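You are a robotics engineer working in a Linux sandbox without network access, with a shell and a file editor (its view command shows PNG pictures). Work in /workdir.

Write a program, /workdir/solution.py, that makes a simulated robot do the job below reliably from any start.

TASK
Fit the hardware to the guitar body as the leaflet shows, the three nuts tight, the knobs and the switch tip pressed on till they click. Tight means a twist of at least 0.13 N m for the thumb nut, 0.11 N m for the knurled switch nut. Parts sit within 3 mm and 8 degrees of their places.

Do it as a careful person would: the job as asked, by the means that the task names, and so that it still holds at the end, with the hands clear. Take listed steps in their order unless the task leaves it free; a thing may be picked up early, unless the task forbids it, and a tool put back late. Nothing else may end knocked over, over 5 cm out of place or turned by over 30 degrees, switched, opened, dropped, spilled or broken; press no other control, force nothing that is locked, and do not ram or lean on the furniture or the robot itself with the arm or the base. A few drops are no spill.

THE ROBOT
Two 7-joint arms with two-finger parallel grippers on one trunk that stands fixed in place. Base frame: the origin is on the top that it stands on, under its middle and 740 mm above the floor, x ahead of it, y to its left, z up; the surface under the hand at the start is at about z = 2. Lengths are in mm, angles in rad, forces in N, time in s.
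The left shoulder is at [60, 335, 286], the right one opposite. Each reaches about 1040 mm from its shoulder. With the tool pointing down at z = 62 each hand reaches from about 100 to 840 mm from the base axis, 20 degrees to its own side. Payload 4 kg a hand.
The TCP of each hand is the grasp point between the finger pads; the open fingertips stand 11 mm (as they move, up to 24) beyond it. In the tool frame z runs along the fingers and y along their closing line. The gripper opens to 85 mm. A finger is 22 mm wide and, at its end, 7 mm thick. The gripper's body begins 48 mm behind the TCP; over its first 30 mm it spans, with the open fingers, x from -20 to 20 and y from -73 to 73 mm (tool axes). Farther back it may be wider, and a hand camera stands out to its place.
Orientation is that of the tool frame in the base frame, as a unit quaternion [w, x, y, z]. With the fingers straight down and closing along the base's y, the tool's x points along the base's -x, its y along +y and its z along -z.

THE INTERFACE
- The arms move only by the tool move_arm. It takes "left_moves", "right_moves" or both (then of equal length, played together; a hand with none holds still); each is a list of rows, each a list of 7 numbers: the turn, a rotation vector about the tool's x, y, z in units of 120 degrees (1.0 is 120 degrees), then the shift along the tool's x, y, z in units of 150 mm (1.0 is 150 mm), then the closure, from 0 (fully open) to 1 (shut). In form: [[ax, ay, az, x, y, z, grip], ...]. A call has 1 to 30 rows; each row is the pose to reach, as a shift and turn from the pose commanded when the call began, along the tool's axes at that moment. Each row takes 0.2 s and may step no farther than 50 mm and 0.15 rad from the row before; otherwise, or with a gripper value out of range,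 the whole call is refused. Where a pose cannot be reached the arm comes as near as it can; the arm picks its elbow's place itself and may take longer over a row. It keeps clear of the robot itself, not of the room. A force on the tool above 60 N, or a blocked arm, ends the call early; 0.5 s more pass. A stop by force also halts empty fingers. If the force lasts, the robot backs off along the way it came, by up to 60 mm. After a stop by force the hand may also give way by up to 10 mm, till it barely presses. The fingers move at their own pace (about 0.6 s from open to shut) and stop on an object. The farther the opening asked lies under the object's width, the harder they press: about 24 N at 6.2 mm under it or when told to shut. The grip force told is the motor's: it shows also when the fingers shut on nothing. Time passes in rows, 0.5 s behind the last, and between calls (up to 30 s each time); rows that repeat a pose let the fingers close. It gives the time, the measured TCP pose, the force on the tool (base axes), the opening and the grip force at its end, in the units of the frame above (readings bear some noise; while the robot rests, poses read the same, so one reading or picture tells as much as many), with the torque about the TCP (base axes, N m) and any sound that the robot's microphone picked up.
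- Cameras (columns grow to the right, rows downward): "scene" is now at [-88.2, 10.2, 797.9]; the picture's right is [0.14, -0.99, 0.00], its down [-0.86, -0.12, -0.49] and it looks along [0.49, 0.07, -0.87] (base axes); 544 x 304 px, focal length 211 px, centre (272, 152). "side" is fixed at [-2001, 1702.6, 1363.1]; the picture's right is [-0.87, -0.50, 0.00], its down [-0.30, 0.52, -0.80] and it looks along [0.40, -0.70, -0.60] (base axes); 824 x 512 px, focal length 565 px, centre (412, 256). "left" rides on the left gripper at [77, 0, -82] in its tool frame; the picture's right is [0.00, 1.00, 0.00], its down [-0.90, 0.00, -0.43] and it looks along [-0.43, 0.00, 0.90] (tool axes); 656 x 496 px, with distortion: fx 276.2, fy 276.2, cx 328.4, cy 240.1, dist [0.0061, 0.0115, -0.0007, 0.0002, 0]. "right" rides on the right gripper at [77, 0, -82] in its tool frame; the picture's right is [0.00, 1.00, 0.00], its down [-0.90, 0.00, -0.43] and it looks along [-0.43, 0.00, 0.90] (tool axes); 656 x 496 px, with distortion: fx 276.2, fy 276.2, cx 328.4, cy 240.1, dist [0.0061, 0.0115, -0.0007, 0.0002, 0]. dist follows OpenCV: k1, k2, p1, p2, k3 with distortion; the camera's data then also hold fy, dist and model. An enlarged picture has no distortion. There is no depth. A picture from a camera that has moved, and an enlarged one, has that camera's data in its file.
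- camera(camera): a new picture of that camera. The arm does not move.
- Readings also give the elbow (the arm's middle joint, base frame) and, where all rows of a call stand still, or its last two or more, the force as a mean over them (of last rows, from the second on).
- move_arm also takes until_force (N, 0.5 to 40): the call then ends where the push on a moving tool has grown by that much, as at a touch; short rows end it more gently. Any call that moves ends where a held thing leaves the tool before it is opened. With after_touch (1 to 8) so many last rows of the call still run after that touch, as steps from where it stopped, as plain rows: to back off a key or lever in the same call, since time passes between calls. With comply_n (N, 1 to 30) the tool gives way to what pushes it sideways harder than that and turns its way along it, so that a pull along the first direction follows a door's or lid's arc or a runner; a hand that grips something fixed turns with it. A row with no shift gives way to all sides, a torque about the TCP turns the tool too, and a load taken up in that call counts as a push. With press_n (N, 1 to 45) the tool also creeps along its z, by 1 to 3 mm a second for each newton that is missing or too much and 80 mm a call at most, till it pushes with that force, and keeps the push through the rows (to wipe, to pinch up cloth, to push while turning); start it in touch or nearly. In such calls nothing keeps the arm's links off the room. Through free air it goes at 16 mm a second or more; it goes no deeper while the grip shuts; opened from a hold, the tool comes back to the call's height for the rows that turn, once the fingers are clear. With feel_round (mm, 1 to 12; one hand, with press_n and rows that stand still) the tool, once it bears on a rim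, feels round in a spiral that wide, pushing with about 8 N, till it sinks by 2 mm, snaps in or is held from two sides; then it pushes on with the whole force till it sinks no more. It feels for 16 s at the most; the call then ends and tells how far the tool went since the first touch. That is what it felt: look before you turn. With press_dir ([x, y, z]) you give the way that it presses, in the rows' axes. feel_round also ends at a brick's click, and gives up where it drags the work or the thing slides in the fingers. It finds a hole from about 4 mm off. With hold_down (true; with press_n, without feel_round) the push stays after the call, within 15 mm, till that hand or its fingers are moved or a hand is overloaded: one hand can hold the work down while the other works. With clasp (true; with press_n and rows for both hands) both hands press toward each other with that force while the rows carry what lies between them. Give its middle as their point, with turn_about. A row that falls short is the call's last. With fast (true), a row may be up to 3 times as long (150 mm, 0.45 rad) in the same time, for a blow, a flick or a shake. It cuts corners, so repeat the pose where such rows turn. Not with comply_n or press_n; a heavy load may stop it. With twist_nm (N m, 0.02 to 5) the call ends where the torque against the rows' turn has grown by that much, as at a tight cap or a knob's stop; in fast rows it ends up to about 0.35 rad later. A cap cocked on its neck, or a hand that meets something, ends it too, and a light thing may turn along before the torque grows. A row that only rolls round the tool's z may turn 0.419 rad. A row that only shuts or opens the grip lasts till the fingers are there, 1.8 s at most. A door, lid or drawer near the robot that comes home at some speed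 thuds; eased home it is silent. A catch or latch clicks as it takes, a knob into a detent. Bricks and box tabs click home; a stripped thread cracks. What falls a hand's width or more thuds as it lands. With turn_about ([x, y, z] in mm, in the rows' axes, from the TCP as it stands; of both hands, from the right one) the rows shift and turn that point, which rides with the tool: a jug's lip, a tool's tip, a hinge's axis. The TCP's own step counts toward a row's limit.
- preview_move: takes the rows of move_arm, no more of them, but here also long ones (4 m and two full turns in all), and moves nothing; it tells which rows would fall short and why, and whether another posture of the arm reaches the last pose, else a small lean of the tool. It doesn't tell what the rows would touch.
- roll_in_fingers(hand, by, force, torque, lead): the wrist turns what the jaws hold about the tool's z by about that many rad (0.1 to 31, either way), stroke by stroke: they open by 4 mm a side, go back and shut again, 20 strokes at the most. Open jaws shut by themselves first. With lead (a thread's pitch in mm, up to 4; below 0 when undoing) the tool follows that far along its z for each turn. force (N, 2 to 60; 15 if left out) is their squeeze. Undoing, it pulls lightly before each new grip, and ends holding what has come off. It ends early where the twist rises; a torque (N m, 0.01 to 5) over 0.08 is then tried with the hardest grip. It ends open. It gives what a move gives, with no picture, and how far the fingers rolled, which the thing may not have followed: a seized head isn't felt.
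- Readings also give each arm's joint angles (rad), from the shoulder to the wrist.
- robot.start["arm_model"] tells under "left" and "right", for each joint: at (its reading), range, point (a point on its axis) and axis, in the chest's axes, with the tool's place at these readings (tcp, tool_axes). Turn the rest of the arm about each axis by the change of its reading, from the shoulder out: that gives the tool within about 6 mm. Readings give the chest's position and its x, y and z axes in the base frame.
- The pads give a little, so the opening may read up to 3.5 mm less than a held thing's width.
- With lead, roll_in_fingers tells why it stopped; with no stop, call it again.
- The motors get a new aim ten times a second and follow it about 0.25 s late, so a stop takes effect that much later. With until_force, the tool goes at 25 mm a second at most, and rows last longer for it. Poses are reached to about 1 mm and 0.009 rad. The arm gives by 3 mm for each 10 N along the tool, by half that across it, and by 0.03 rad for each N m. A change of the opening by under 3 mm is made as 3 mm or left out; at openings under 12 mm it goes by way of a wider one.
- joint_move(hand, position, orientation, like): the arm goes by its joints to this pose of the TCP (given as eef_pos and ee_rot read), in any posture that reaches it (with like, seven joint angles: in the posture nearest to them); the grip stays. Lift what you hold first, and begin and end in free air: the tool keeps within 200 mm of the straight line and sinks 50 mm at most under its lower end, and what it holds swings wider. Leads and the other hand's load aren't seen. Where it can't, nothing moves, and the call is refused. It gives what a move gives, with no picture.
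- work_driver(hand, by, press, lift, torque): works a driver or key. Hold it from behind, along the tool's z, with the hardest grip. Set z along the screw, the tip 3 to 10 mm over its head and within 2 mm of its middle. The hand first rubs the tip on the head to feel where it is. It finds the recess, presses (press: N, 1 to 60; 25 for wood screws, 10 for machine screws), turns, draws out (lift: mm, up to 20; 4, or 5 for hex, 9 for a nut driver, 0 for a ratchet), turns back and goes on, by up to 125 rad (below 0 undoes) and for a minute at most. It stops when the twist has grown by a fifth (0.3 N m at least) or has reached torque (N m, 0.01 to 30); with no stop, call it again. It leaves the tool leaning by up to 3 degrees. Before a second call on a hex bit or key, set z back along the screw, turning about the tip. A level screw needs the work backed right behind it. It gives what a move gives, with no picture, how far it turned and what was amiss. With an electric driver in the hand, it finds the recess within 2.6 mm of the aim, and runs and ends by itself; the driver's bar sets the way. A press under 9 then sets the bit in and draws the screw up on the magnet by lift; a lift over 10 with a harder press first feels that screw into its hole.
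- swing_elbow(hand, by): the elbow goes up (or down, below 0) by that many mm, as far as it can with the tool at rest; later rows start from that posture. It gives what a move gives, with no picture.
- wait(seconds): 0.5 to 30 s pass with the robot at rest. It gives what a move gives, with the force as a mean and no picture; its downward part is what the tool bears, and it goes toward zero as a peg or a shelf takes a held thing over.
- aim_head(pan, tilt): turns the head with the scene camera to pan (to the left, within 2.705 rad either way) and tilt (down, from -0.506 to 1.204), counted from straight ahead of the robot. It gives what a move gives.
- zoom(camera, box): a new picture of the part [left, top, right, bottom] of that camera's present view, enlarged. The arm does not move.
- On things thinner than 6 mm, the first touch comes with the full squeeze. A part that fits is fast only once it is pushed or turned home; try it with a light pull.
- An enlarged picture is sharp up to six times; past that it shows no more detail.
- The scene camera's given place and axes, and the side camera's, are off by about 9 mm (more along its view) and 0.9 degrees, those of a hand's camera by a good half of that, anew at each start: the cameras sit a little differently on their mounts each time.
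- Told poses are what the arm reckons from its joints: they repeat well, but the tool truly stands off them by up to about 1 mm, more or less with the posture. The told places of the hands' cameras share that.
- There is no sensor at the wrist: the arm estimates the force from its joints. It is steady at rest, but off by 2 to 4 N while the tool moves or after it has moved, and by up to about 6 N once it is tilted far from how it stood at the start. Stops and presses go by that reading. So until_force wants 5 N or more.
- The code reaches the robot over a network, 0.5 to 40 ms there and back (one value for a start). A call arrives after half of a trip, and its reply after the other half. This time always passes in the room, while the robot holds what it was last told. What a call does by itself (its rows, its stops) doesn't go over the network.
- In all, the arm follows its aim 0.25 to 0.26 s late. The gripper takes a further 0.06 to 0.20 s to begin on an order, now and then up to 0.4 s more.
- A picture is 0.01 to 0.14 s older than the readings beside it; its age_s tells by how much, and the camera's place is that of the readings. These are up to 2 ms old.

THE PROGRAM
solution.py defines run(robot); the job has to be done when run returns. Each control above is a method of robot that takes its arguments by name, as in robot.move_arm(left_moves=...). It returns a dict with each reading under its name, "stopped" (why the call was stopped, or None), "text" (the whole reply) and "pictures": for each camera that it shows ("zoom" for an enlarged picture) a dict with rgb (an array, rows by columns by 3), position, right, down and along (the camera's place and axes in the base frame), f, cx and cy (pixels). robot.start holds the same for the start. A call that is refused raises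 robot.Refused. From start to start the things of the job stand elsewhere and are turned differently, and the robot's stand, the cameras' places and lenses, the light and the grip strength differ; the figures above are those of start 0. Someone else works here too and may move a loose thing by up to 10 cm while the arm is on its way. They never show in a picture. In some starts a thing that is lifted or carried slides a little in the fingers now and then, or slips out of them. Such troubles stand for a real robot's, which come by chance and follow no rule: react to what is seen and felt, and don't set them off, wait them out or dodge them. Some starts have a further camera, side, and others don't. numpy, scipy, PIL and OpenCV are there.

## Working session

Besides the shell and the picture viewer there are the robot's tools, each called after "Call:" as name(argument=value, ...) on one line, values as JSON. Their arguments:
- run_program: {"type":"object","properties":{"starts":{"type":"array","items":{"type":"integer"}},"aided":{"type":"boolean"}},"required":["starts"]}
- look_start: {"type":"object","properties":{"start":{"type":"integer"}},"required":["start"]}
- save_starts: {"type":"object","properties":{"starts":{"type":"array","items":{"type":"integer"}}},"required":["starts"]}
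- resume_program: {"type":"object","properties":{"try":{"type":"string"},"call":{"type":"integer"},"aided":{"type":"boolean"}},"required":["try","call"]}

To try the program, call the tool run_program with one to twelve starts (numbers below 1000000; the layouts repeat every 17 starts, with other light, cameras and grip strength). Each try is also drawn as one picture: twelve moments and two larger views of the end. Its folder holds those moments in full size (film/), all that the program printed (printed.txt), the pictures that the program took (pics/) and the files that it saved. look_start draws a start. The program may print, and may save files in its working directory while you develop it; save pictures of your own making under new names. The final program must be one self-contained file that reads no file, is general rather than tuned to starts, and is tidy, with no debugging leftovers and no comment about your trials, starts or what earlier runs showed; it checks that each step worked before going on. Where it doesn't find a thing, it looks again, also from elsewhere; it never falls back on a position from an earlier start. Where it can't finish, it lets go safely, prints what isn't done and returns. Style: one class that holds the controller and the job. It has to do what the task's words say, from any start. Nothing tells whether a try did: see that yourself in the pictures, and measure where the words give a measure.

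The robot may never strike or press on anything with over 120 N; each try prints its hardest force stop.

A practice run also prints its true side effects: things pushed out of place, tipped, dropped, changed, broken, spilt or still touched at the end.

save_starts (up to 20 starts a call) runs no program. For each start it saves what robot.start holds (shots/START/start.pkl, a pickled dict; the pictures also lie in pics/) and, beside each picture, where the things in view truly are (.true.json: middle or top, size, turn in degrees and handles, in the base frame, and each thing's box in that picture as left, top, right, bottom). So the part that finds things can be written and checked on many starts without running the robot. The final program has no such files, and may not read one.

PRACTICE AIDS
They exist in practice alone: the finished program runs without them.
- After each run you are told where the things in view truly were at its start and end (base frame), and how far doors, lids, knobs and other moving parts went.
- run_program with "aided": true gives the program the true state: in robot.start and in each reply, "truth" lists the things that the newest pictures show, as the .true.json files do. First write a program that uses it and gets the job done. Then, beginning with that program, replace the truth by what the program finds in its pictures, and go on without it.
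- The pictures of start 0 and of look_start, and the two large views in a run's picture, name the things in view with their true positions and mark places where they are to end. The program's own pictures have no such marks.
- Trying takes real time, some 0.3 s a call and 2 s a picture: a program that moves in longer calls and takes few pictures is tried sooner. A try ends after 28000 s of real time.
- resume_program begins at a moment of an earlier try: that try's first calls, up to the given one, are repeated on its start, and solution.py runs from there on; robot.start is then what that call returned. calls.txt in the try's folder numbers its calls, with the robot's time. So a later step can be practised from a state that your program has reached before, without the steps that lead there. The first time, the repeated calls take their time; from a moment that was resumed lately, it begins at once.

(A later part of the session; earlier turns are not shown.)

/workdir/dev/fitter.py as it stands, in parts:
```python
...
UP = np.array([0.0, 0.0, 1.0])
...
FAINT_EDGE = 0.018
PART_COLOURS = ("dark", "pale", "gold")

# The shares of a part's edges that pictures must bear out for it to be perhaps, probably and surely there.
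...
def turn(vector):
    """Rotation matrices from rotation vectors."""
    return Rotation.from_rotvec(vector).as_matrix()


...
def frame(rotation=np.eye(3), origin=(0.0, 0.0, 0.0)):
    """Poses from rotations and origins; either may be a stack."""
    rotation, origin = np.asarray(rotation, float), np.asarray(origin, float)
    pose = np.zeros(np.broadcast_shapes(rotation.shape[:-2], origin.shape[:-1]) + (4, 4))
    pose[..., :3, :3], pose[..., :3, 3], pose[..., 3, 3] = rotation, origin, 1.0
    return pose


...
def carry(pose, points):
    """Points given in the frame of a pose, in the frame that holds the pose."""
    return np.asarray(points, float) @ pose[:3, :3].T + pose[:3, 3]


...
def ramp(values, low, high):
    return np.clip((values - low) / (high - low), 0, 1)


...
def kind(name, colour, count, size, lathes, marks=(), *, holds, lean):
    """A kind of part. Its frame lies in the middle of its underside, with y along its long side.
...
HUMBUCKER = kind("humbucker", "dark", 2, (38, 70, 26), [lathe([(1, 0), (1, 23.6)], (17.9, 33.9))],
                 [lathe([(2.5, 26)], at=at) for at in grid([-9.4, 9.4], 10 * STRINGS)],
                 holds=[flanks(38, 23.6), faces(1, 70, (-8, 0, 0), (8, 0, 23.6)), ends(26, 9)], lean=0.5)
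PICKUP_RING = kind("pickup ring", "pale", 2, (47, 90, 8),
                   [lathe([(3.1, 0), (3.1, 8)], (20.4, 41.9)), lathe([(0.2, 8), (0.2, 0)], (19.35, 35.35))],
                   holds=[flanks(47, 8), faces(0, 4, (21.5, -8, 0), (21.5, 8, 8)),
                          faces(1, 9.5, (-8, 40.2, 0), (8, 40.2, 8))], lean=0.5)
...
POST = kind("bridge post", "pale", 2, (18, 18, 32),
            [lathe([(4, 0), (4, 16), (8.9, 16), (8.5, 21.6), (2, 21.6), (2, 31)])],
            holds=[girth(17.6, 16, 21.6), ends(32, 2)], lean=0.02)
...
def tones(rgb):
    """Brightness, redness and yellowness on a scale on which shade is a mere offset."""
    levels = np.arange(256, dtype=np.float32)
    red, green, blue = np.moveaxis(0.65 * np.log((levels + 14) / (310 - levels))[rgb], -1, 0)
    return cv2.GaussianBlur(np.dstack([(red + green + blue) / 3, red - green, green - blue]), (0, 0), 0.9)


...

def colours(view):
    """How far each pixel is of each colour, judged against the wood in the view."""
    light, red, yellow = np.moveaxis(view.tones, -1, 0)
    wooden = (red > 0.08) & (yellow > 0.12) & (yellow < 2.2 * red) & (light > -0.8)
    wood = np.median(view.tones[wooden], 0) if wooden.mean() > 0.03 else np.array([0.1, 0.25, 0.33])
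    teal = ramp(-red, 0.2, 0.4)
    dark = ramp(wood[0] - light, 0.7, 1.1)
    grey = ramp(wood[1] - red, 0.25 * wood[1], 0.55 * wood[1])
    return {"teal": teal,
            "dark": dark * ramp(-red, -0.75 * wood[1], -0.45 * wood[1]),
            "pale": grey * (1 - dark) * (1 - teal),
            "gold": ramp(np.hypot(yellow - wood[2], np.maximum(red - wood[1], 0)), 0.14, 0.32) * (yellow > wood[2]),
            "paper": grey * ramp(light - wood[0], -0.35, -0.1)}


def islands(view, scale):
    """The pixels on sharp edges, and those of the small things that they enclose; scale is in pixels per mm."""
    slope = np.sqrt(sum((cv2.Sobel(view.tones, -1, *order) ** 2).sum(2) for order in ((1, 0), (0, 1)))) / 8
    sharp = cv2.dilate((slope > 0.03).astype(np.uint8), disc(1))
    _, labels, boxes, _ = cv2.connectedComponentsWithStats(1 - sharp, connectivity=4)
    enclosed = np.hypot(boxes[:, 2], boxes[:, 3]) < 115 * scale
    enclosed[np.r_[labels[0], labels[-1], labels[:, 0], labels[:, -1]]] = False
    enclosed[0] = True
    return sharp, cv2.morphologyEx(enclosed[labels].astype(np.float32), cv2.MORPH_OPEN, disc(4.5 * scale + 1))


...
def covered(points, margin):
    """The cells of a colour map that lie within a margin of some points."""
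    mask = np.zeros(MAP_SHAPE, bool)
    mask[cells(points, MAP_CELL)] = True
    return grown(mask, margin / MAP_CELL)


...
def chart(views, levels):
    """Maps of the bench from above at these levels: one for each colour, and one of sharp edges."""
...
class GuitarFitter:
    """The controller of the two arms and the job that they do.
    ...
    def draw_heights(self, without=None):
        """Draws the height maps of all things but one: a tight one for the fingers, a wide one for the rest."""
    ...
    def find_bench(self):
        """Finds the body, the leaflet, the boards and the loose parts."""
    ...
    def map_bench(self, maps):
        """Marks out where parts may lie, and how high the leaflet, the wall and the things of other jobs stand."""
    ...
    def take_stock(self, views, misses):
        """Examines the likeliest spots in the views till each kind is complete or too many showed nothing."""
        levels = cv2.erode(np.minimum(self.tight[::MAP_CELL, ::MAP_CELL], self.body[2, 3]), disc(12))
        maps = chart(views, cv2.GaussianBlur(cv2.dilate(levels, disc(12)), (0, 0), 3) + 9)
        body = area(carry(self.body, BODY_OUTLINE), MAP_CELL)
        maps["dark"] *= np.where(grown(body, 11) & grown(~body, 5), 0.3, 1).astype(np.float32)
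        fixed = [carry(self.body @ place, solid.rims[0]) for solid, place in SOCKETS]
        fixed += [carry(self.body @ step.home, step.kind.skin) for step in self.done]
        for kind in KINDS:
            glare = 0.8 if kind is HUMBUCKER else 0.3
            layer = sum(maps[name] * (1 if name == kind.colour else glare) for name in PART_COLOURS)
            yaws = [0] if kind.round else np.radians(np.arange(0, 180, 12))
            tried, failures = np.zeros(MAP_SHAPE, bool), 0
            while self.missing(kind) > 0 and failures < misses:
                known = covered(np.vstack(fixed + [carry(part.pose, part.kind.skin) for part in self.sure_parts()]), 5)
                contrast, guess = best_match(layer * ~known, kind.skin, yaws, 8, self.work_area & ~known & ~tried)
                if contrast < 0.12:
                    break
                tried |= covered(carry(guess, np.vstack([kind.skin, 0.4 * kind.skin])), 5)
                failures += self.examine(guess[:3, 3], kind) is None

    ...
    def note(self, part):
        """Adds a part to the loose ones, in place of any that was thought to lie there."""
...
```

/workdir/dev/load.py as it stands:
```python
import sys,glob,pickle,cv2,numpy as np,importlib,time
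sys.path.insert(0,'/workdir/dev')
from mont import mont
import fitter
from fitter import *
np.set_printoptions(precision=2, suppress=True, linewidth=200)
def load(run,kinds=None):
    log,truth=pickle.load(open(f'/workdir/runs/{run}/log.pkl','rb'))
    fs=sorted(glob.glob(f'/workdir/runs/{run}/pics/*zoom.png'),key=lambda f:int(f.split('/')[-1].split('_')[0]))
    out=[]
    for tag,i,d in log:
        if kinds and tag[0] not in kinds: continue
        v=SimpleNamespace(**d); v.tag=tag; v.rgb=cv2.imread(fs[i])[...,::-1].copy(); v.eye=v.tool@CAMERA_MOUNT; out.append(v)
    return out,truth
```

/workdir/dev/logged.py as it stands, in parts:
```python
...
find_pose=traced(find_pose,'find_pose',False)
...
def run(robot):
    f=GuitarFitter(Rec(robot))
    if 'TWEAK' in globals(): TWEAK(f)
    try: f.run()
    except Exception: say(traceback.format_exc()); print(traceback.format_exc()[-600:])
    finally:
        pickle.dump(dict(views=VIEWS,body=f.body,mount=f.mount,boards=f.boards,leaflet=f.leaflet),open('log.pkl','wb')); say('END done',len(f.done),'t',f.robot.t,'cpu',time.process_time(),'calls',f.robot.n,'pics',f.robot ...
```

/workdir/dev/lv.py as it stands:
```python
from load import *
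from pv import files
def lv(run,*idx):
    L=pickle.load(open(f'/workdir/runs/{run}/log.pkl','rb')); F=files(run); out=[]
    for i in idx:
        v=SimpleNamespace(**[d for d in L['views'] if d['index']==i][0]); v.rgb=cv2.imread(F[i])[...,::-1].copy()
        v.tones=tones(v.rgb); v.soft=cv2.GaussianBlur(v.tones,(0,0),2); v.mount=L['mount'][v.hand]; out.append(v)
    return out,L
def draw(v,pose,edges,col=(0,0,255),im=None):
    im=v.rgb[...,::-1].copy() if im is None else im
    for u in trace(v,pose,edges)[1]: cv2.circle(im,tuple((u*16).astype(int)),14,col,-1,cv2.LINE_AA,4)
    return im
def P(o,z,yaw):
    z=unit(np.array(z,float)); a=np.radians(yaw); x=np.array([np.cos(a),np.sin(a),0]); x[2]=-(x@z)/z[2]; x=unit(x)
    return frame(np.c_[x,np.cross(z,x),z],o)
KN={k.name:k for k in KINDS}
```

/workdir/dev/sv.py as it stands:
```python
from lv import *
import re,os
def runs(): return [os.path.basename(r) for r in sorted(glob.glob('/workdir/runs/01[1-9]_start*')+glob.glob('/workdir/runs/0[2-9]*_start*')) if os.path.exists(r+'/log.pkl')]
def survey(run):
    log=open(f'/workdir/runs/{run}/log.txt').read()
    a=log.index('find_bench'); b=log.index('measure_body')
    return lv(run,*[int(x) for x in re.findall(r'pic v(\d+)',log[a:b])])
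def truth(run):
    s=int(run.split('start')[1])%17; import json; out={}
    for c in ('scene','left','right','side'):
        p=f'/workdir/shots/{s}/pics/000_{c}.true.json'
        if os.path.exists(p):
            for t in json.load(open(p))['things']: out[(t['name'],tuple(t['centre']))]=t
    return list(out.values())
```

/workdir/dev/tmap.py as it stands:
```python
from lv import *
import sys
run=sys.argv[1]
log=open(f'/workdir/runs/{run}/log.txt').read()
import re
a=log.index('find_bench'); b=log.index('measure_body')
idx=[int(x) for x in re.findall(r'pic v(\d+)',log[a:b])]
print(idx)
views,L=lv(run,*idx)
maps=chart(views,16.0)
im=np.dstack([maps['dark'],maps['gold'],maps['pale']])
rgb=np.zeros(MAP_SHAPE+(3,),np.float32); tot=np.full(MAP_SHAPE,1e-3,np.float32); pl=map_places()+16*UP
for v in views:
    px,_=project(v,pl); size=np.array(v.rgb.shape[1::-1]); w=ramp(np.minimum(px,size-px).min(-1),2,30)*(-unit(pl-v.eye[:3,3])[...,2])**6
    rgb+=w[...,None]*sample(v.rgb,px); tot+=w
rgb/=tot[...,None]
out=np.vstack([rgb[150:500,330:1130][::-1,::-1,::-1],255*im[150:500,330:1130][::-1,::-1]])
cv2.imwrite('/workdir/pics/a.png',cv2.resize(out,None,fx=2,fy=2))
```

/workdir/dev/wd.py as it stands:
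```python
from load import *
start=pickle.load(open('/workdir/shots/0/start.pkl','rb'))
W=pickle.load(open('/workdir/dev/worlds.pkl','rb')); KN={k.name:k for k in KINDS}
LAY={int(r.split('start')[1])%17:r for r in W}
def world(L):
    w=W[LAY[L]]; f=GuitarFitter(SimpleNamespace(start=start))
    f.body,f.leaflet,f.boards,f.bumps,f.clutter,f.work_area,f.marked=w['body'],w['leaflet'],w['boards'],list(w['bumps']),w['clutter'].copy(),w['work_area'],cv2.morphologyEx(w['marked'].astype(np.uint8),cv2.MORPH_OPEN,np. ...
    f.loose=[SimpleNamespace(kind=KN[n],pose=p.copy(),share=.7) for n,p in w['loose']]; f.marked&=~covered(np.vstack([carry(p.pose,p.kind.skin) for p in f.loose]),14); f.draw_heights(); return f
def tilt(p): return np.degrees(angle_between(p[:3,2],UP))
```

```bash
cd /workdir/dev; cat > tprof.py <<'E'
from sv import *
import cProfile,pstats
cv2.setNumThreads(1)
V,L=lv('015_start343',26,27,28,29)
def go():
    for i in range(2):
        t=time.process_time()
        r=find_pose(V[:2],HUMBUCKER,np.array([234,-302,14.75]),[0,17.5],14); print(r.share,time.process_time()-t);t=time.process_time()
        r=find_pose(V[2:],PICKUP_RING,np.array([532,-288,14.75]),[0,17.5],14); print(r.share,time.process_time()-t);t=time.process_time()
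        r=find_pose(V[2:],POST,np.array([532,-288,14.75]),[0,17.5],14); print(r.share,time.process_time()-t)
cProfile.run('go()','/tmp/p'); pstats.Stats('/tmp/p').sort_stats('cumtime').print_stats(22)
E
export OMP_NUM_THREADS=1 OPENBLAS_NUM_THREADS=1; python3 tprof.py | cut -c1-150 | grep -v "^$" | head -40; grep -E "^ *(calibrate|find_bench|measure_body|take_stock|attempt|plan|pick|insert|inspect) " ../runs/015_start346/log.txt | sed -E 's/\[.*\]//' | head -30
```

```text
0.7928295258264213 1.7053305970000001
0.781918852345348 0.9525930489999994
0.27006117204819624 0.897540599
0.7928295258264213 1.195067817
0.781918852345348 0.6886325639999997
0.27006117204819624 0.5774524369999998
Sat Dec 26 23:20:19 2026    /tmp/p
         1061636 function calls (1061628 primitive calls) in 6.019 seconds
   Ordered by: cumulative time
   List reduced from 237 to 22 due to restriction <22>
   ncalls  tottime  percall  cumtime  percall filename:lineno(function)
        1    0.000    0.000    6.019    6.019 {built-in method builtins.exec}
        1    0.000    0.000    6.018    6.018 <string>:1(<module>)
        1    0.000    0.000    6.018    6.018 /workdir/dev/tprof.py:5(go)
        6    0.009    0.002    6.018    1.003 /workdir/dev/fitter.py:721(find_pose)
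       12    0.554    0.046    4.165    0.347 /workdir/dev/fitter.py:559(search)
     9432    0.476    0.000    3.406    0.000 /workdir/dev/fitter.py:470(trace)
       52    0.001    0.000    1.833    0.035 /workdir/dev/fitter.py:717(refit)
     1165    0.320    0.000    1.727    0.001 /workdir/dev/fitter.py:227(edges_seen)
       52    0.063    0.001    1.549    0.030 /workdir/dev/fitter.py:514(fit)
     8912    0.114    0.000    1.336    0.000 /workdir/dev/fitter.py:685(edges)
      520    0.263    0.001    0.848    0.002 /workdir/dev/fitter.py:481(nearest_edges)
      520    0.004    0.000    0.716    0.001 /workdir/dev/fitter.py:680(<lambda>)
    54464    0.599    0.000    0.599    0.000 {method 'reduce' of 'numpy.ufunc' objects}
     1165    0.375    0.000    0.523    0.000 /workdir/dev/fitter.py:256(crowding)
     8912    0.492    0.000    0.492    0.000 {method 'take' of 'numpy.ndarray' objects}
       24    0.117    0.005    0.440    0.018 /workdir/dev/fitter.py:543(edge_maps)
    21319    0.129    0.000    0.415    0.000 /workdir/dev/fitter.py:106(unit)
    18912    0.232    0.000    0.362    0.000 /workdir/dev/fitter.py:433(project)
     2080    0.104    0.000    0.351    0.000 /workdir/dev/fitter.py:488(<genexpr>)
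     1165    0.054    0.000    0.326    0.000 /workdir/dev/fitter.py:269(hidden)
       52    0.001    0.000    0.284    0.005 /workdir/dev/fitter.py:707(judge)
calibrate  #0 t0 cpu3
calibrate  #14 t32.9 cpu3
find_bench  #23 t48.3 cpu4
 measure_body  #98 t235.7 cpu122
 take_stock  #110 t281.4 cpu124
attempt  #238 t656.8 cpu176
 plan  #238 t656.8 cpu176
 pick  #238 t656.8 cpu177
 insert  #246 t677.3 cpu177
```

```bash
cd /workdir/dev; cat > tprof2.py <<'E'
from sv import *
from wd import start
import cProfile,pstats
print(cv2.getNumThreads())
if len(sys.argv)>1: cv2.setNumThreads(1)
V,L=survey('015_start346')
f=GuitarFitter(SimpleNamespace(start=start))
f.overview=lambda: L['body'][:3,3]
f.survey=lambda m: V
f.measure_body=lambda v: None
f.take_stock=lambda v,m: None
t=time.process_time()
cProfile.run('f.find_bench()','/tmp/p'); print(time.process_time()-t); pstats.Stats('/tmp/p').sort_stats('tottime').print_stats(8)
E
export OMP_NUM_THREADS=1 OPENBLAS_NUM_THREADS=1; python3 tprof2.py | cut -c1-150 | grep -v "^$"; python3 tprof2.py 1 | cut -c1-150 | grep -v "^$"; grep -E "^ *(pic v|unwind)" ../runs/015_start346/log.txt | head -30 | cut -c1-60;  sed -n 20,110p ../runs/015_start346/calls.txt | cut -c1-80 | awk '{print $1,$2,$3,$4,$5}' | tr '\n' ';'
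```

```text
2
20.492784353
Sat Dec 26 23:20:53 2026    /tmp/p
         96147 function calls in 20.388 seconds
   Ordered by: internal time
   List reduced from 224 to 8 due to restriction <8>
   ncalls  tottime  percall  cumtime  percall filename:lineno(function)
      381   16.805    0.044   16.805    0.044 {filter2D}
     3595    0.690    0.000    0.690    0.000 {method 'reduce' of 'numpy.ufunc' objects}
       24    0.319    0.013    0.509    0.021 /workdir/dev/fitter.py:583(colours)
        5    0.288    0.058   17.423    3.485 /workdir/dev/fitter.py:660(best_match)
        2    0.213    0.106    2.099    1.049 /workdir/dev/fitter.py:639(chart)
      406    0.204    0.001    0.204    0.001 {morphologyEx}
      788    0.174    0.000    0.174    0.000 {dilate}
2
19.531422765000002
Sat Dec 26 23:21:14 2026    /tmp/p
         96147 function calls in 19.535 seconds
   Ordered by: internal time
   List reduced from 224 to 8 due to restriction <8>
   ncalls  tottime  percall  cumtime  percall filename:lineno(function)
      381   16.234    0.043   16.234    0.043 {filter2D}
     3595    0.643    0.000    0.643    0.000 {method 'reduce' of 'numpy.ufunc' objects}
       24    0.310    0.013    0.496    0.021 /workdir/dev/fitter.py:583(colours)
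        5    0.280    0.056   16.837    3.367 /workdir/dev/fitter.py:660(best_match)
        2    0.215    0.108    2.008    1.004 /workdir/dev/fitter.py:639(chart)
      406    0.200    0.000    0.200    0.000 {morphologyEx}
      384    0.175    0.000    0.175    0.000 {remap}
      788    0.174    0.000    0.174    0.000 {dilate}
 unwind [right -1.25] = None
 pic v0 left at [598. 439. 329.] tilt28 aimerr [ 0.61  0.39 
 pic v1 left at [598. 439. 329.] tilt28 aimerr [ 0.01  0.   
 pic v2 left at [598. 439. 329.] tilt28 aimerr [0. 0. 0.] q[
 pic v3 left at [598. 439. 329.] tilt28 aimerr [-0.   -0.11 
 unwind [left 1.25] = None
 pic v4 right at [ 599. -440.  330.] tilt29 aimerr [ 1.27 -0
 pic v5 right at [ 599. -440.  330.] tilt29 aimerr [ 0.  0. 
 pic v6 right at [ 599. -440.  330.] tilt29 aimerr [-0.01  0
 pic v7 right at [ 599. -440.  330.] tilt29 aimerr [-0.  -0.
 unwind [left 1.25] = None
 unwind [right -1.25] = None
 pic v8 left at [ 261. -193.  335.] tilt46 aimerr [-1.29  0.
 unwind [left 1.25] = None
 pic v9 right at [ 477. -210.  351.] tilt17 aimerr [ 0.27  0
 unwind [right 0.713] = None
 pic v10 right at [440.  15. 332.] tilt8 aimerr [-1.35 -0.58
 unwind [right -1.25] = None
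 pic v11 left at [237.  11. 412.] tilt9 aimerr [ 2.26  0.59 
 unwind [left 1.25] = None
 pic v12 right at [ 54. 105. 427.] tilt0 aimerr [-0.24  0.25
 pic v13 right at [306. 132. 405.] tilt19 aimerr [-0.24 -0.5
 unwind [right -1.25] = None
 pic v14 left at [583. 428. 335.] tilt19 aimerr [0.74 1.   1
 unwind [left 1.25] = None
 pic v15 right at [ 97. 134. 279.] tilt19 aimerr [-0.22  0.7
 unwind [right -1.25] = None
 pic v16 left at [333. 543. 422.] tilt17 aimerr [ 0.35  0.22
 pic v17 left at [582. 509. 433.] tilt9 aimerr [-0.64 -1.07 
 pic v18 left at [326. 736. 312.] tilt17 aimerr [1.14 0.72 1
20 43.1 s zoom ;21 46.3 s move_arm ;22 46.3 s zoom ;23 48.3 s move_arm ;24 49.6 s move_arm ;25 54.6 s move_arm ;26 56.2 s aim_head ;27 56.2 s camera ;28 57.7 s aim_head ;29 57.7 s camera ;30 59.2 s aim_head ;31 59.3 s camera ;32 63.0 s preview_move ;33 69.7 s move_arm ;34 72.6 s move_arm ;35 72.6 s zoom ;36 79.4 s move_arm ;37 82.1 s move_arm ;38 83.5 s joint_move ;39 85.2 s wait ;40 85.3 s preview_move ;41 91.8 s move_arm ;42 98.3 s move_arm ;43 99.5 s move_arm ;44 99.5 s zoom ;45 105.8 s move_arm ;46 107.8 s joint_move ;47 109.5 s wait ;48 109.6 s preview_move ;49 112.1 s move_arm ;50 112.1 s zoom ;51 119.7 s move_arm ;52 122.4 s move_arm ;53 124.7 s joint_move ;54 126.4 s wait ;55 126.5 s preview_move ;56 133.0 s move_arm ;57 136.5 s move_arm ;58 136.5 s zoom ;59 143.3 s move_arm ;60 146.4 s move_arm ;61 147.2 s joint_move ;62 148.9 s wait ;63 149.0 s preview_move ;64 155.5 s move_arm ;65 160.6 s move_arm ;66 162.4 s wait ;67 163.9 s move_arm ;68 163.9 s zoom ;69 164.1 s preview_move ;70 168.4 s move_arm ;71 168.5 s zoom ;72 175.2 s move_arm ;73 179.1 s move_arm ;74 179.1 s preview_move ;75 183.7 s move_arm ;76 183.7 s zoom ;77 188.2 s move_arm ;78 188.5 s preview_move ;79 195.1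 s move_arm ;80 201.2 s move_arm ;81 201.2 s zoom ;82 208.1 s move_arm ;83 214.0 s move_arm ;84 214.8 s joint_move ;85 216.6 s wait ;86 216.6 s preview_move ;87 220.9 s move_arm ;88 220.9 s zoom ;89 221.1 s preview_move ;90 224.4 s move_arm ;91 224.5 s zoom ;92 224.7 s preview_move ;93 231.2 s move_arm ;94 232.7 s move_arm ;95 232.8 s zoom ;96 232.8 s preview_move ;97 235.7 s move_arm ;98 236.1 s zoom ;99 266.1 s preview_move ;100 272.5 s move_arm ;101 272.8 s zoom ;102 273.4 s preview_move ;103 275.6 s move_arm ;104 275.9 s zoom ;105 276.4 s preview_move ;106 278.4 s move_arm ;107 278.7 s zoom ;108 279.2 s preview_move ;109 281.4 s move_arm ;110 281.9 s zoom ;
```

```bash
cd /workdir/dev; python3 - <<'E'
from sv import *
for l in range(17):
    T=truth(f'x_start{l}')
    print(l,len(T),[(t['yaw'],t['centre'][:2]) for t in T if 'board' in t['name'] and t['size'][0]>280],[ (t['yaw']) for t in T if t['name']=='guitar body'])
E
python3 - <<'E'
import re
p='/workdir/dev/src/29a_colours.py'; s=open(p).read()
a=s.index('def colours(view):'); b=s.index('def islands')
s=s[:a]+'''def colours(view):
    """How far each pixel is of each colour, once the wood in the view has been given its true hue."""
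    light, red, yellow = np.moveaxis(view.tones, -1, 0)
    wooden = (red > 0.08) & (yellow > 0.12) & (yellow < 2.2 * red) & (light > -0.8)
    wood = 0.1
    if wooden.mean() > 0.03:
        wood = np.median(light[wooden])
        gains = (324 / (1 + np.exp(-(wood + WOOD_TINT) / 0.65)) - 14) / np.median(view.rgb[wooden], 0)
        light, red, yellow = np.moveaxis(tones(np.minimum(view.rgb * gains, 255).astype(np.uint8)), -1, 0)
    teal, dark, grey = ramp(-red, 0.2, 0.4), ramp(wood - light, 0.7, 1.1), ramp(-red, -0.23, -0.14)
    return {"teal": teal,
            "dark": dark * grey,
            "pale": grey * (1 - dark) * (1 - teal),
            "gold": ramp(np.hypot(yellow - 0.36, np.maximum(red - 0.3, 0)), 0.14, 0.32) * (yellow > 0.36),
            "paper": grey * ramp(light - wood, -0.35, -0.1)}


'''+s[b:]
open(p,'w').write(s)
p='/workdir/dev/src/10_head.py'; s=open(p).read()
s=s.replace('''PART_COLOURS = ("dark", "pale", "gold")
''','''
# The colours that parts are told by, and the red, green and blue of the wood as offsets from its brightness.
PART_COLOURS = ("dark", "pale", "gold")
WOOD_TINT = np.array([0.32, 0.02, -0.34])
''')
open(p,'w').write(s)
p='/workdir/dev/src/60_bench.py'; s=open(p).read()
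s=s.replace("tried |= covered(carry(guess, np.vstack([kind.skin, 0.4 * kind.skin])), 5)","tried |= covered(carry(guess, np.vstack([share * kind.skin for share in (0, 0.3, 0.6, 1)])), 5)")
open(p,'w').write(s)
E
cat > tstock.py <<'E'
from sv import *
from wd import world,LAY,start
import fitter
sel=sys.argv[1:]
for run in runs():
    if sel and not any(run.endswith('start'+s) for s in sel): continue
    try: V,L=survey(run)
    except Exception as e: continue
    l=int(run.split('start')[1])%17
    cached=world(l).loose if l in LAY else []; true=[]
    for t in truth(run):
        if t['name'] in KN:
            c=[p for p in cached if np.linalg.norm(carry(p.pose,p.kind.middle)-t['centre'])<5]; k=KN[t['name']]
            true.append(c[0] if c else SimpleNamespace(kind=k,share=.7,pose=frame(turn(np.radians(t['yaw'])*UP),np.array(t['centre'])-k.middle)))
    f=GuitarFitter(SimpleNamespace(start=start)); f.body,f.leaflet,f.boards=L['body'],L['leaflet'],L['boards']
    t0=time.process_time()
    f.map_bench(chart(V,16.0)); f.draw_heights(); log=[]; errs=[]
    def examine(point,kind,doubt=14):
        doubt=14+DOUBT*kind.radius
        e=lambda p:np.abs(carry(p.pose,p.kind.middle)-point)[:2].max()
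        c=[p for p in true if e(p)<doubt+2 and (p.kind.colour,p.kind.round)==(kind.colour,kind.round) and not any(p is q for q in f.loose)]
        if not c: log.append(f"{kind.name[:6]}{point[:2].astype(int)}"); return None
        if e(c[0])>11: errs.append(f"{c[0].kind.name[:6]}:{e(c[0]):.0f}")
        return f.note(c[0])
    DOUBT=0.25
    f.examine=examine; f.take_stock(V,8)
    print(run,'L',l,'found',len(f.loose),'/',len(true),errs,'misses',len(log),' '.join(log)[:100],'LOST',[p.kind.name for p in true if not any(p is q for q in f.loose)],flush=True)
E
./build.sh logged.py; export OMP_NUM_THREADS=1 OPENBLAS_NUM_THREADS=1; python3 tstock.py > /tmp/new.txt & python3 tmap.py 015_start343; wait; cat /tmp/new.txt
```

```text
0 16 [] [-90.0]
1 16 [] [-86.0]
2 16 [] [-90.0]
3 16 [] [-90.0]
4 16 [] [-91.0]
5 16 [] [-87.0]
6 16 [] [-91.0]
7 16 [] [-90.0]
8 16 [] [-1.0]
9 16 [] [-90.0]
10 16 [] [-93.0]
11 16 [] [-90.0]
12 16 [] [-90.0]
13 16 [] [-88.0]
14 16 [] [178.0]
15 16 [] [-90.0]
16 16 [] [-90.0]
[8, 9, 10, 11, 12, 13, 14, 15, 16, 17, 18, 19]
012_start0 L 0 found 15 / 15 [] misses 18 cream [108 156] bridge[106 156] bridge[156 196] bridge[262  50] bridge[ 688 -216] bridge[32 40] brid LOST []
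012_start7 L 7 found 15 / 15 ['humbuc:13'] misses 16 bridge[158 236] bridge[ 54 -36] bridge[158 250] bridge[ 94 254] bridge[360 244] bridge[ 86 -10] brid LOST []
014_start1 L 1 found 14 / 15 [] misses 17 cream [ 82 560] bridge[ 82 562] bridge[304 732] bridge[32 32] bridge[176 338] bridge[424 506] bridge LOST ['bridge post']
014_start10 L 10 found 14 / 15 ['tailpi:14'] misses 25 pickup[396 350] pickup[ 688 -410] pickup[ 682 -622] pickup[524 226] pickup[ 684 -510] pickup[ 682 -4 LOST ['pickup ring']
014_start2 L 2 found 15 / 15 ['humbuc:18'] misses 20 switch[660 210] switch[40 -4] switch[ 42 -30] switch[530 -14] thumb [180 338] thumb [ 280 -406] thum LOST []
014_start3 L 3 found 15 / 15 ['humbuc:17'] misses 17 bridge[122 424] bridge[122 438] bridge[ 532 -212] bridge[640 342] bridge[ 90 -20] bridge[120 328] br LOST []
014_start4 L 4 found 15 / 15 [] misses 17 cream [ 96 430] bridge[ 94 426] bridge[258  94] bridge[446 -86] bridge[280  54] bridge[414  26] brid LOST []
014_start5 L 5 found 13 / 13 ['humbuc:20'] misses 25 tailpi[ 254 -174] bridge[214 474] bridge[ 266 -174] bridge[130 468] bridge[ 222 -182] bridge[258 466 LOST []
014_start6 L 6 found 15 / 15 [] misses 24 switch[ 32 524] cream [ 32 530] cream [146 566] cream [ 32 514] cream [196 468] cream [162 610] crea LOST []
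014_start8 L 8 found 15 / 15 [] misses 20 humbuc[510 200] humbuc[ 228 -200] cream [180 234] cream [ 222 -210] bridge[182 234] bridge[ 222 -208 LOST []
015_start340 L 0 found 15 / 15 ['humbuc:18'] misses 17 bridge[112 158] bridge[684 302] bridge[156 194] bridge[  84 -498] bridge[398 -38] bridge[182 128] br LOST []
015_start342 L 2 found 12 / 15 ['bridge:12'] misses 40 pickup[582 276] pickup[562 322] pickup[512 252] pickup[688 342] pickup[688 290] pickup[562 208] pick LOST ['pickup ring', 'switch ring', 'cream tone knob']
015_start343 L 3 found 15 / 15 [] misses 19 black [252 326] bridge[138 438] bridge[120 446] bridge[388 334] bridge[162 434] bridge[100 454] brid LOST []
015_start345 L 5 found 13 / 13 ['humbuc:12'] misses 24 bridge[222 466] bridge[270  84] bridge[234  60] bridge[260 134] bridge[162 146] bridge[208 104] brid LOST []
015_start346 L 6 found 14 / 15 [] misses 30 pickup[ 664 -146] pickup[584 340] pickup[694 462] tailpi[ 694 -118] tailpi[32 32] cream [354  86] cr LOST ['cream tone knob']
015_start347 L 7 found 15 / 15 [] misses 16 bridge[154 242] bridge[ 264 -388] bridge[ 278 -388] bridge[558 228] bridge[528  12] bridge[184 114]  LOST []
015_start352 L 12 found 10 / 10 [] misses 48 cream [206 414] cream [158 226] cream [260 450] cream [ 192 -408] cream [442 460] cream [ 630 -206]  LOST []
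015_start354 L 14 found 15 / 15 [] misses 19 cream [ 138 -660] cream [ 594 -806] knurle[ 326 -834] knurle[ 136 -662] knurle[ 594 -806] knurle[  7 LOST []
015_start356 L 16 found 15 / 15 [] misses 19 humbuc[158  72] switch[410 228] switch[ 456 -340] bridge[ 458 -332] bridge[72 78] bridge[ 242 -112]  LOST [][ WARN:0@5.633] global loadsave.cpp:1063 imwrite_ Unsupported depth image for selected encoder is fallbacked to CV_8U.
```

View /workdir/pics/a.png

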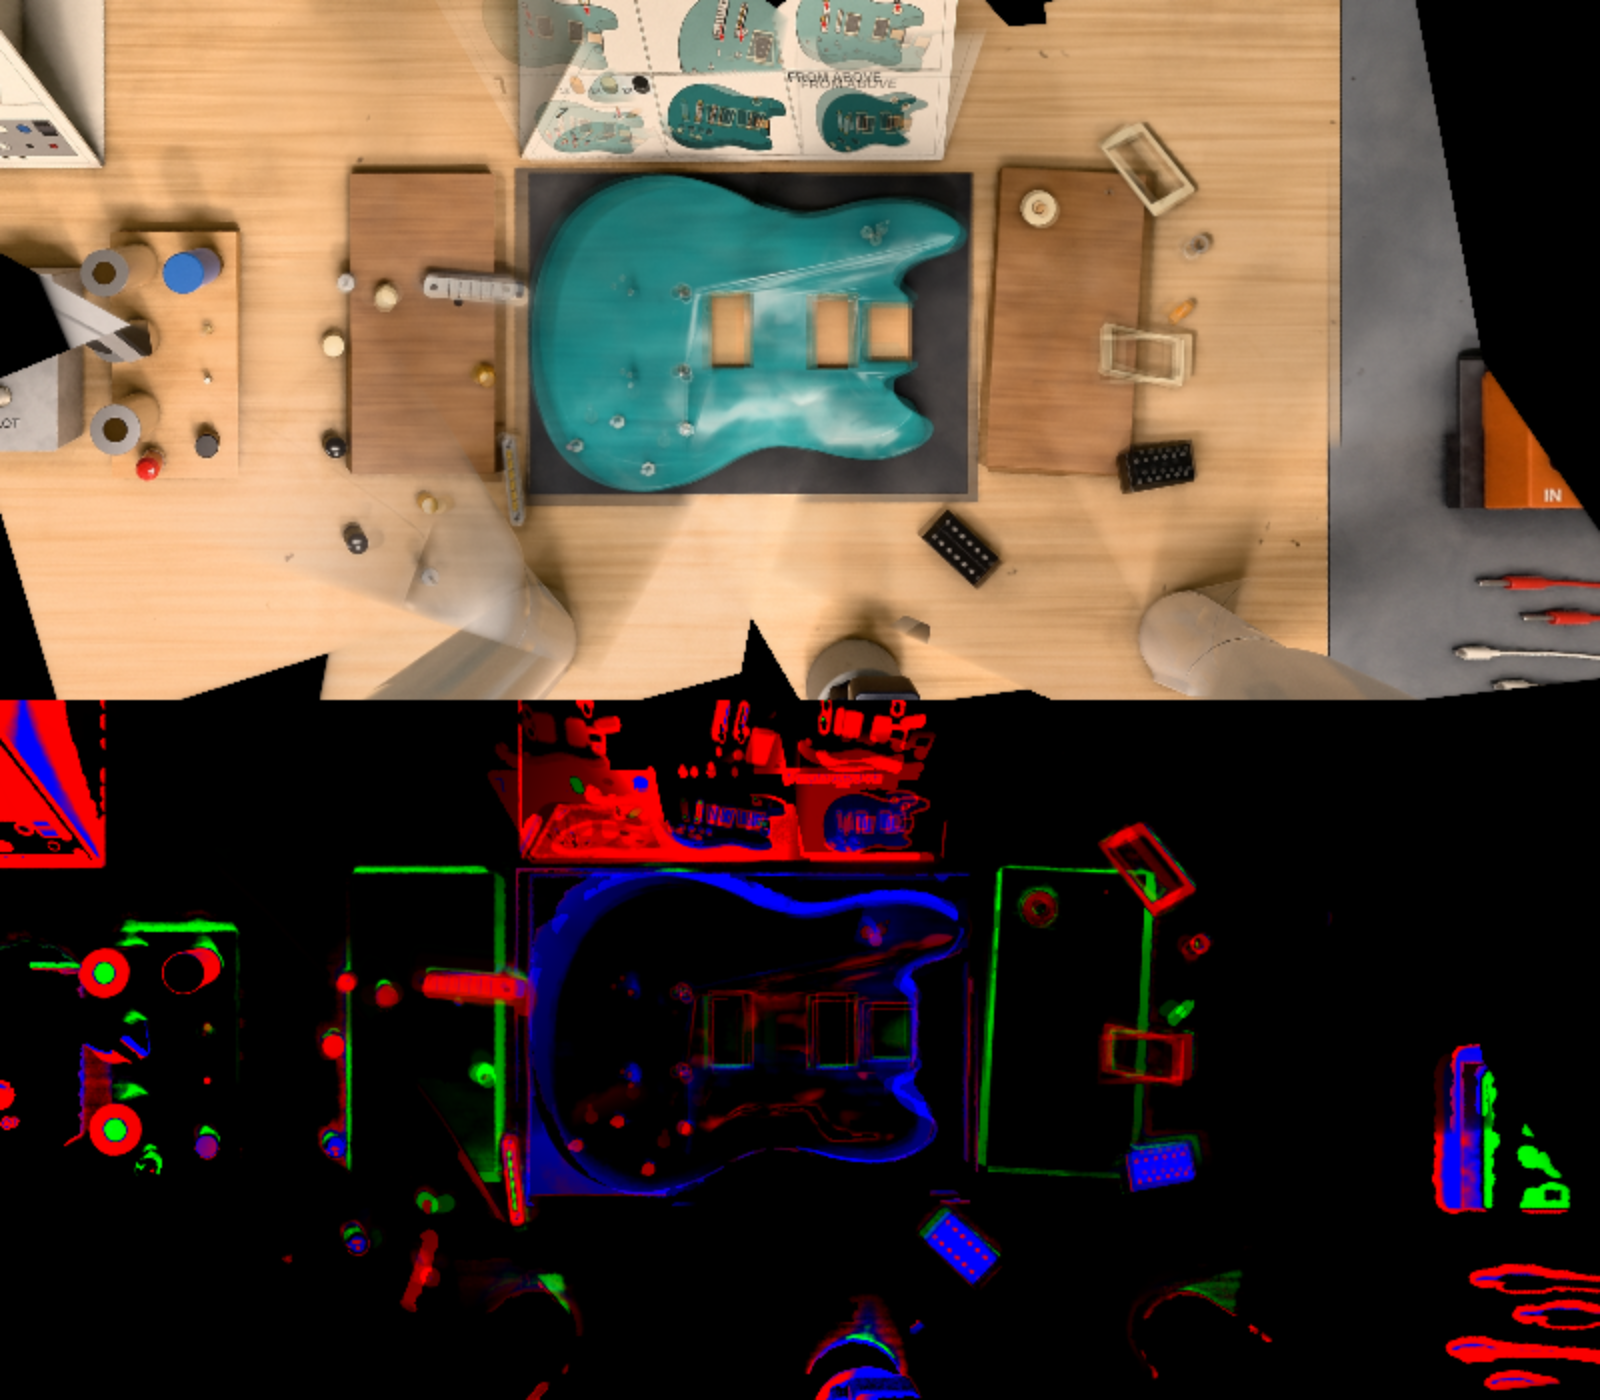

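```bash
cd /workdir/dev; cat >> sv.py <<'E'
def logged_parts(run):
    log=open(f'/workdir/runs/{run}/log.txt').read().split('\nattempt')[0]; out=[]
    for m in re.finditer(r'^ *= \{kind=(.*?) pose=<\[(.*?)\] z\[(.*?)\] yaw(\S+)> merit=\S+ share=(\S+)\}\n *examined TRUE \[(.*?)\]',log,re.M):
        k=KN[m[1]]; pose=P(np.array(m[2].split(),float),np.array(m[3].split(),float)+[0,0,1e-4],float(m[4]))
        if np.linalg.norm(carry(pose,k.middle)-np.array(m[6].split(','),float))<5: out.append(SimpleNamespace(kind=k,pose=pose,share=.7))
    return out
def all_parts(l):
    from wd import world,LAY
    c=[p for r in runs() if int(r.split('start')[1])%17==l for p in logged_parts(r)]+(world(l).loose if l in LAY else [])
    c+=[SimpleNamespace(kind=KN[t['name']],share=.7,pose=frame(turn(np.radians(t['yaw'])*UP),np.array(t['centre'])-KN[t['name']].middle)) for t in truth(f'x_start{l}') if t['name'] in KN]
    out=[]
    for p in c:
        if all(np.linalg.norm(carry(p.pose,p.kind.middle)-carry(q.pose,q.kind.middle))>9 for q in out) and sum(q.kind is p.kind for q in out)<p.kind.count: out.append(p)
    return out
E
python3 - <<'E'
s=open('tstock.py').read()
a=s.index("    cached=world"); b=s.index("    f=GuitarFitter")
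s=s[:a]+"    true=all_parts(l)\n"+s[b:]
s=s.replace("sel=sys.argv[1:]","sel=[a for a in sys.argv[1:] if '/' not in a]; part=[a for a in sys.argv[1:] if '/' in a]")
s=s.replace("for run in runs():","for run in (runs()[int(part[0][0])::int(part[0][2])] if part else runs()):")
open('tstock.py','w').write(s)
E
export OMP_NUM_THREADS=1 OPENBLAS_NUM_THREADS=1; python3 tstock.py 0/2 > /tmp/new.txt & python3 tstock.py 1/2 > /tmp/new2.txt;  python3 tmap.py 015_start342; wait; sort /tmp/new.txt /tmp/new2.txt
```

```text
[8, 9, 10, 11, 12, 13, 14, 15, 16, 17, 18, 19]
012_start0 L 0 found 17 / 17 [] misses 0  LOST []
012_start7 L 7 found 17 / 17 ['humbuc:15'] misses 0  LOST []
014_start1 L 1 found 15 / 16 [] misses 16 bridge[304 732] bridge[32 32] bridge[176 338] bridge[424 506] bridge[ 32 406] bridge[394 560] bridge LOST ['bridge post']
014_start10 L 10 found 14 / 15 ['tailpi:14'] misses 25 pickup[396 350] pickup[ 688 -410] pickup[ 682 -622] pickup[524 226] pickup[ 684 -510] pickup[ 682 -4 LOST ['pickup ring']
014_start2 L 2 found 17 / 17 ['humbuc:19'] misses 4 switch[660 210] switch[40 -4] switch[ 42 -30] switch[530 -14] LOST []
014_start3 L 3 found 17 / 17 ['humbuc:18'] misses 0  LOST []
014_start4 L 4 found 17 / 17 [] misses 0  LOST []
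014_start5 L 5 found 17 / 17 ['humbuc:20'] misses 2 tailpi[ 254 -174] thumb [ 688 -164] LOST []
014_start6 L 6 found 17 / 17 [] misses 7 switch[ 32 524] cream [ 32 530] cream [146 566] cream [ 32 514] cream [196 468] cream [162 610] crea LOST []
014_start8 L 8 found 16 / 16 [] misses 11 humbuc[510 200] humbuc[ 228 -200] cream [ 222 -210] thumb [58 -4] thumb [ 218 -208] thumb [ 356 -392 LOST []
015_start340 L 0 found 17 / 17 ['humbuc:18'] misses 0  LOST []
015_start342 L 2 found 14 / 17 ['bridge:12'] misses 24 pickup[582 276] pickup[562 322] pickup[512 252] pickup[688 342] pickup[688 290] pickup[562 208] pick LOST ['pickup ring', 'switch ring', 'cream tone knob']
015_start343 L 3 found 17 / 17 ['bridge:12'] misses 2 black [252 326] thumb [116 304] LOST []
015_start345 L 5 found 17 / 17 ['humbuc:12'] misses 1 thumb [194 472] LOST []
015_start346 L 6 found 16 / 17 [] misses 13 pickup[ 664 -146] pickup[584 340] pickup[694 462] tailpi[ 694 -118] tailpi[32 32] cream [354  86] cr LOST ['cream tone knob']
015_start347 L 7 found 17 / 17 [] misses 1 switch[392  32] LOST []
015_start352 L 12 found 16 / 16 [] misses 8 knurle[ 190 -408] knurle[232  82] knurle[ 690 -206] knurle[ 670 -206] knurle[ 654 -206] knurle[ 68 4 LOST []
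015_start354 L 14 found 15 / 15 [] misses 19 cream [ 138 -660] cream [ 594 -806] knurle[ 326 -834] knurle[ 136 -662] knurle[ 594 -806] knurle[  7 LOST []
015_start356 L 16 found 17 / 17 [] misses 4 humbuc[158  72] switch[410 228] switch[ 456 -340] bridge[ 458 -332] LOST [][ WARN:0@6.689] global loadsave.cpp:1063 imwrite_ Unsupported depth image for selected encoder is fallbacked to CV_8U.
```

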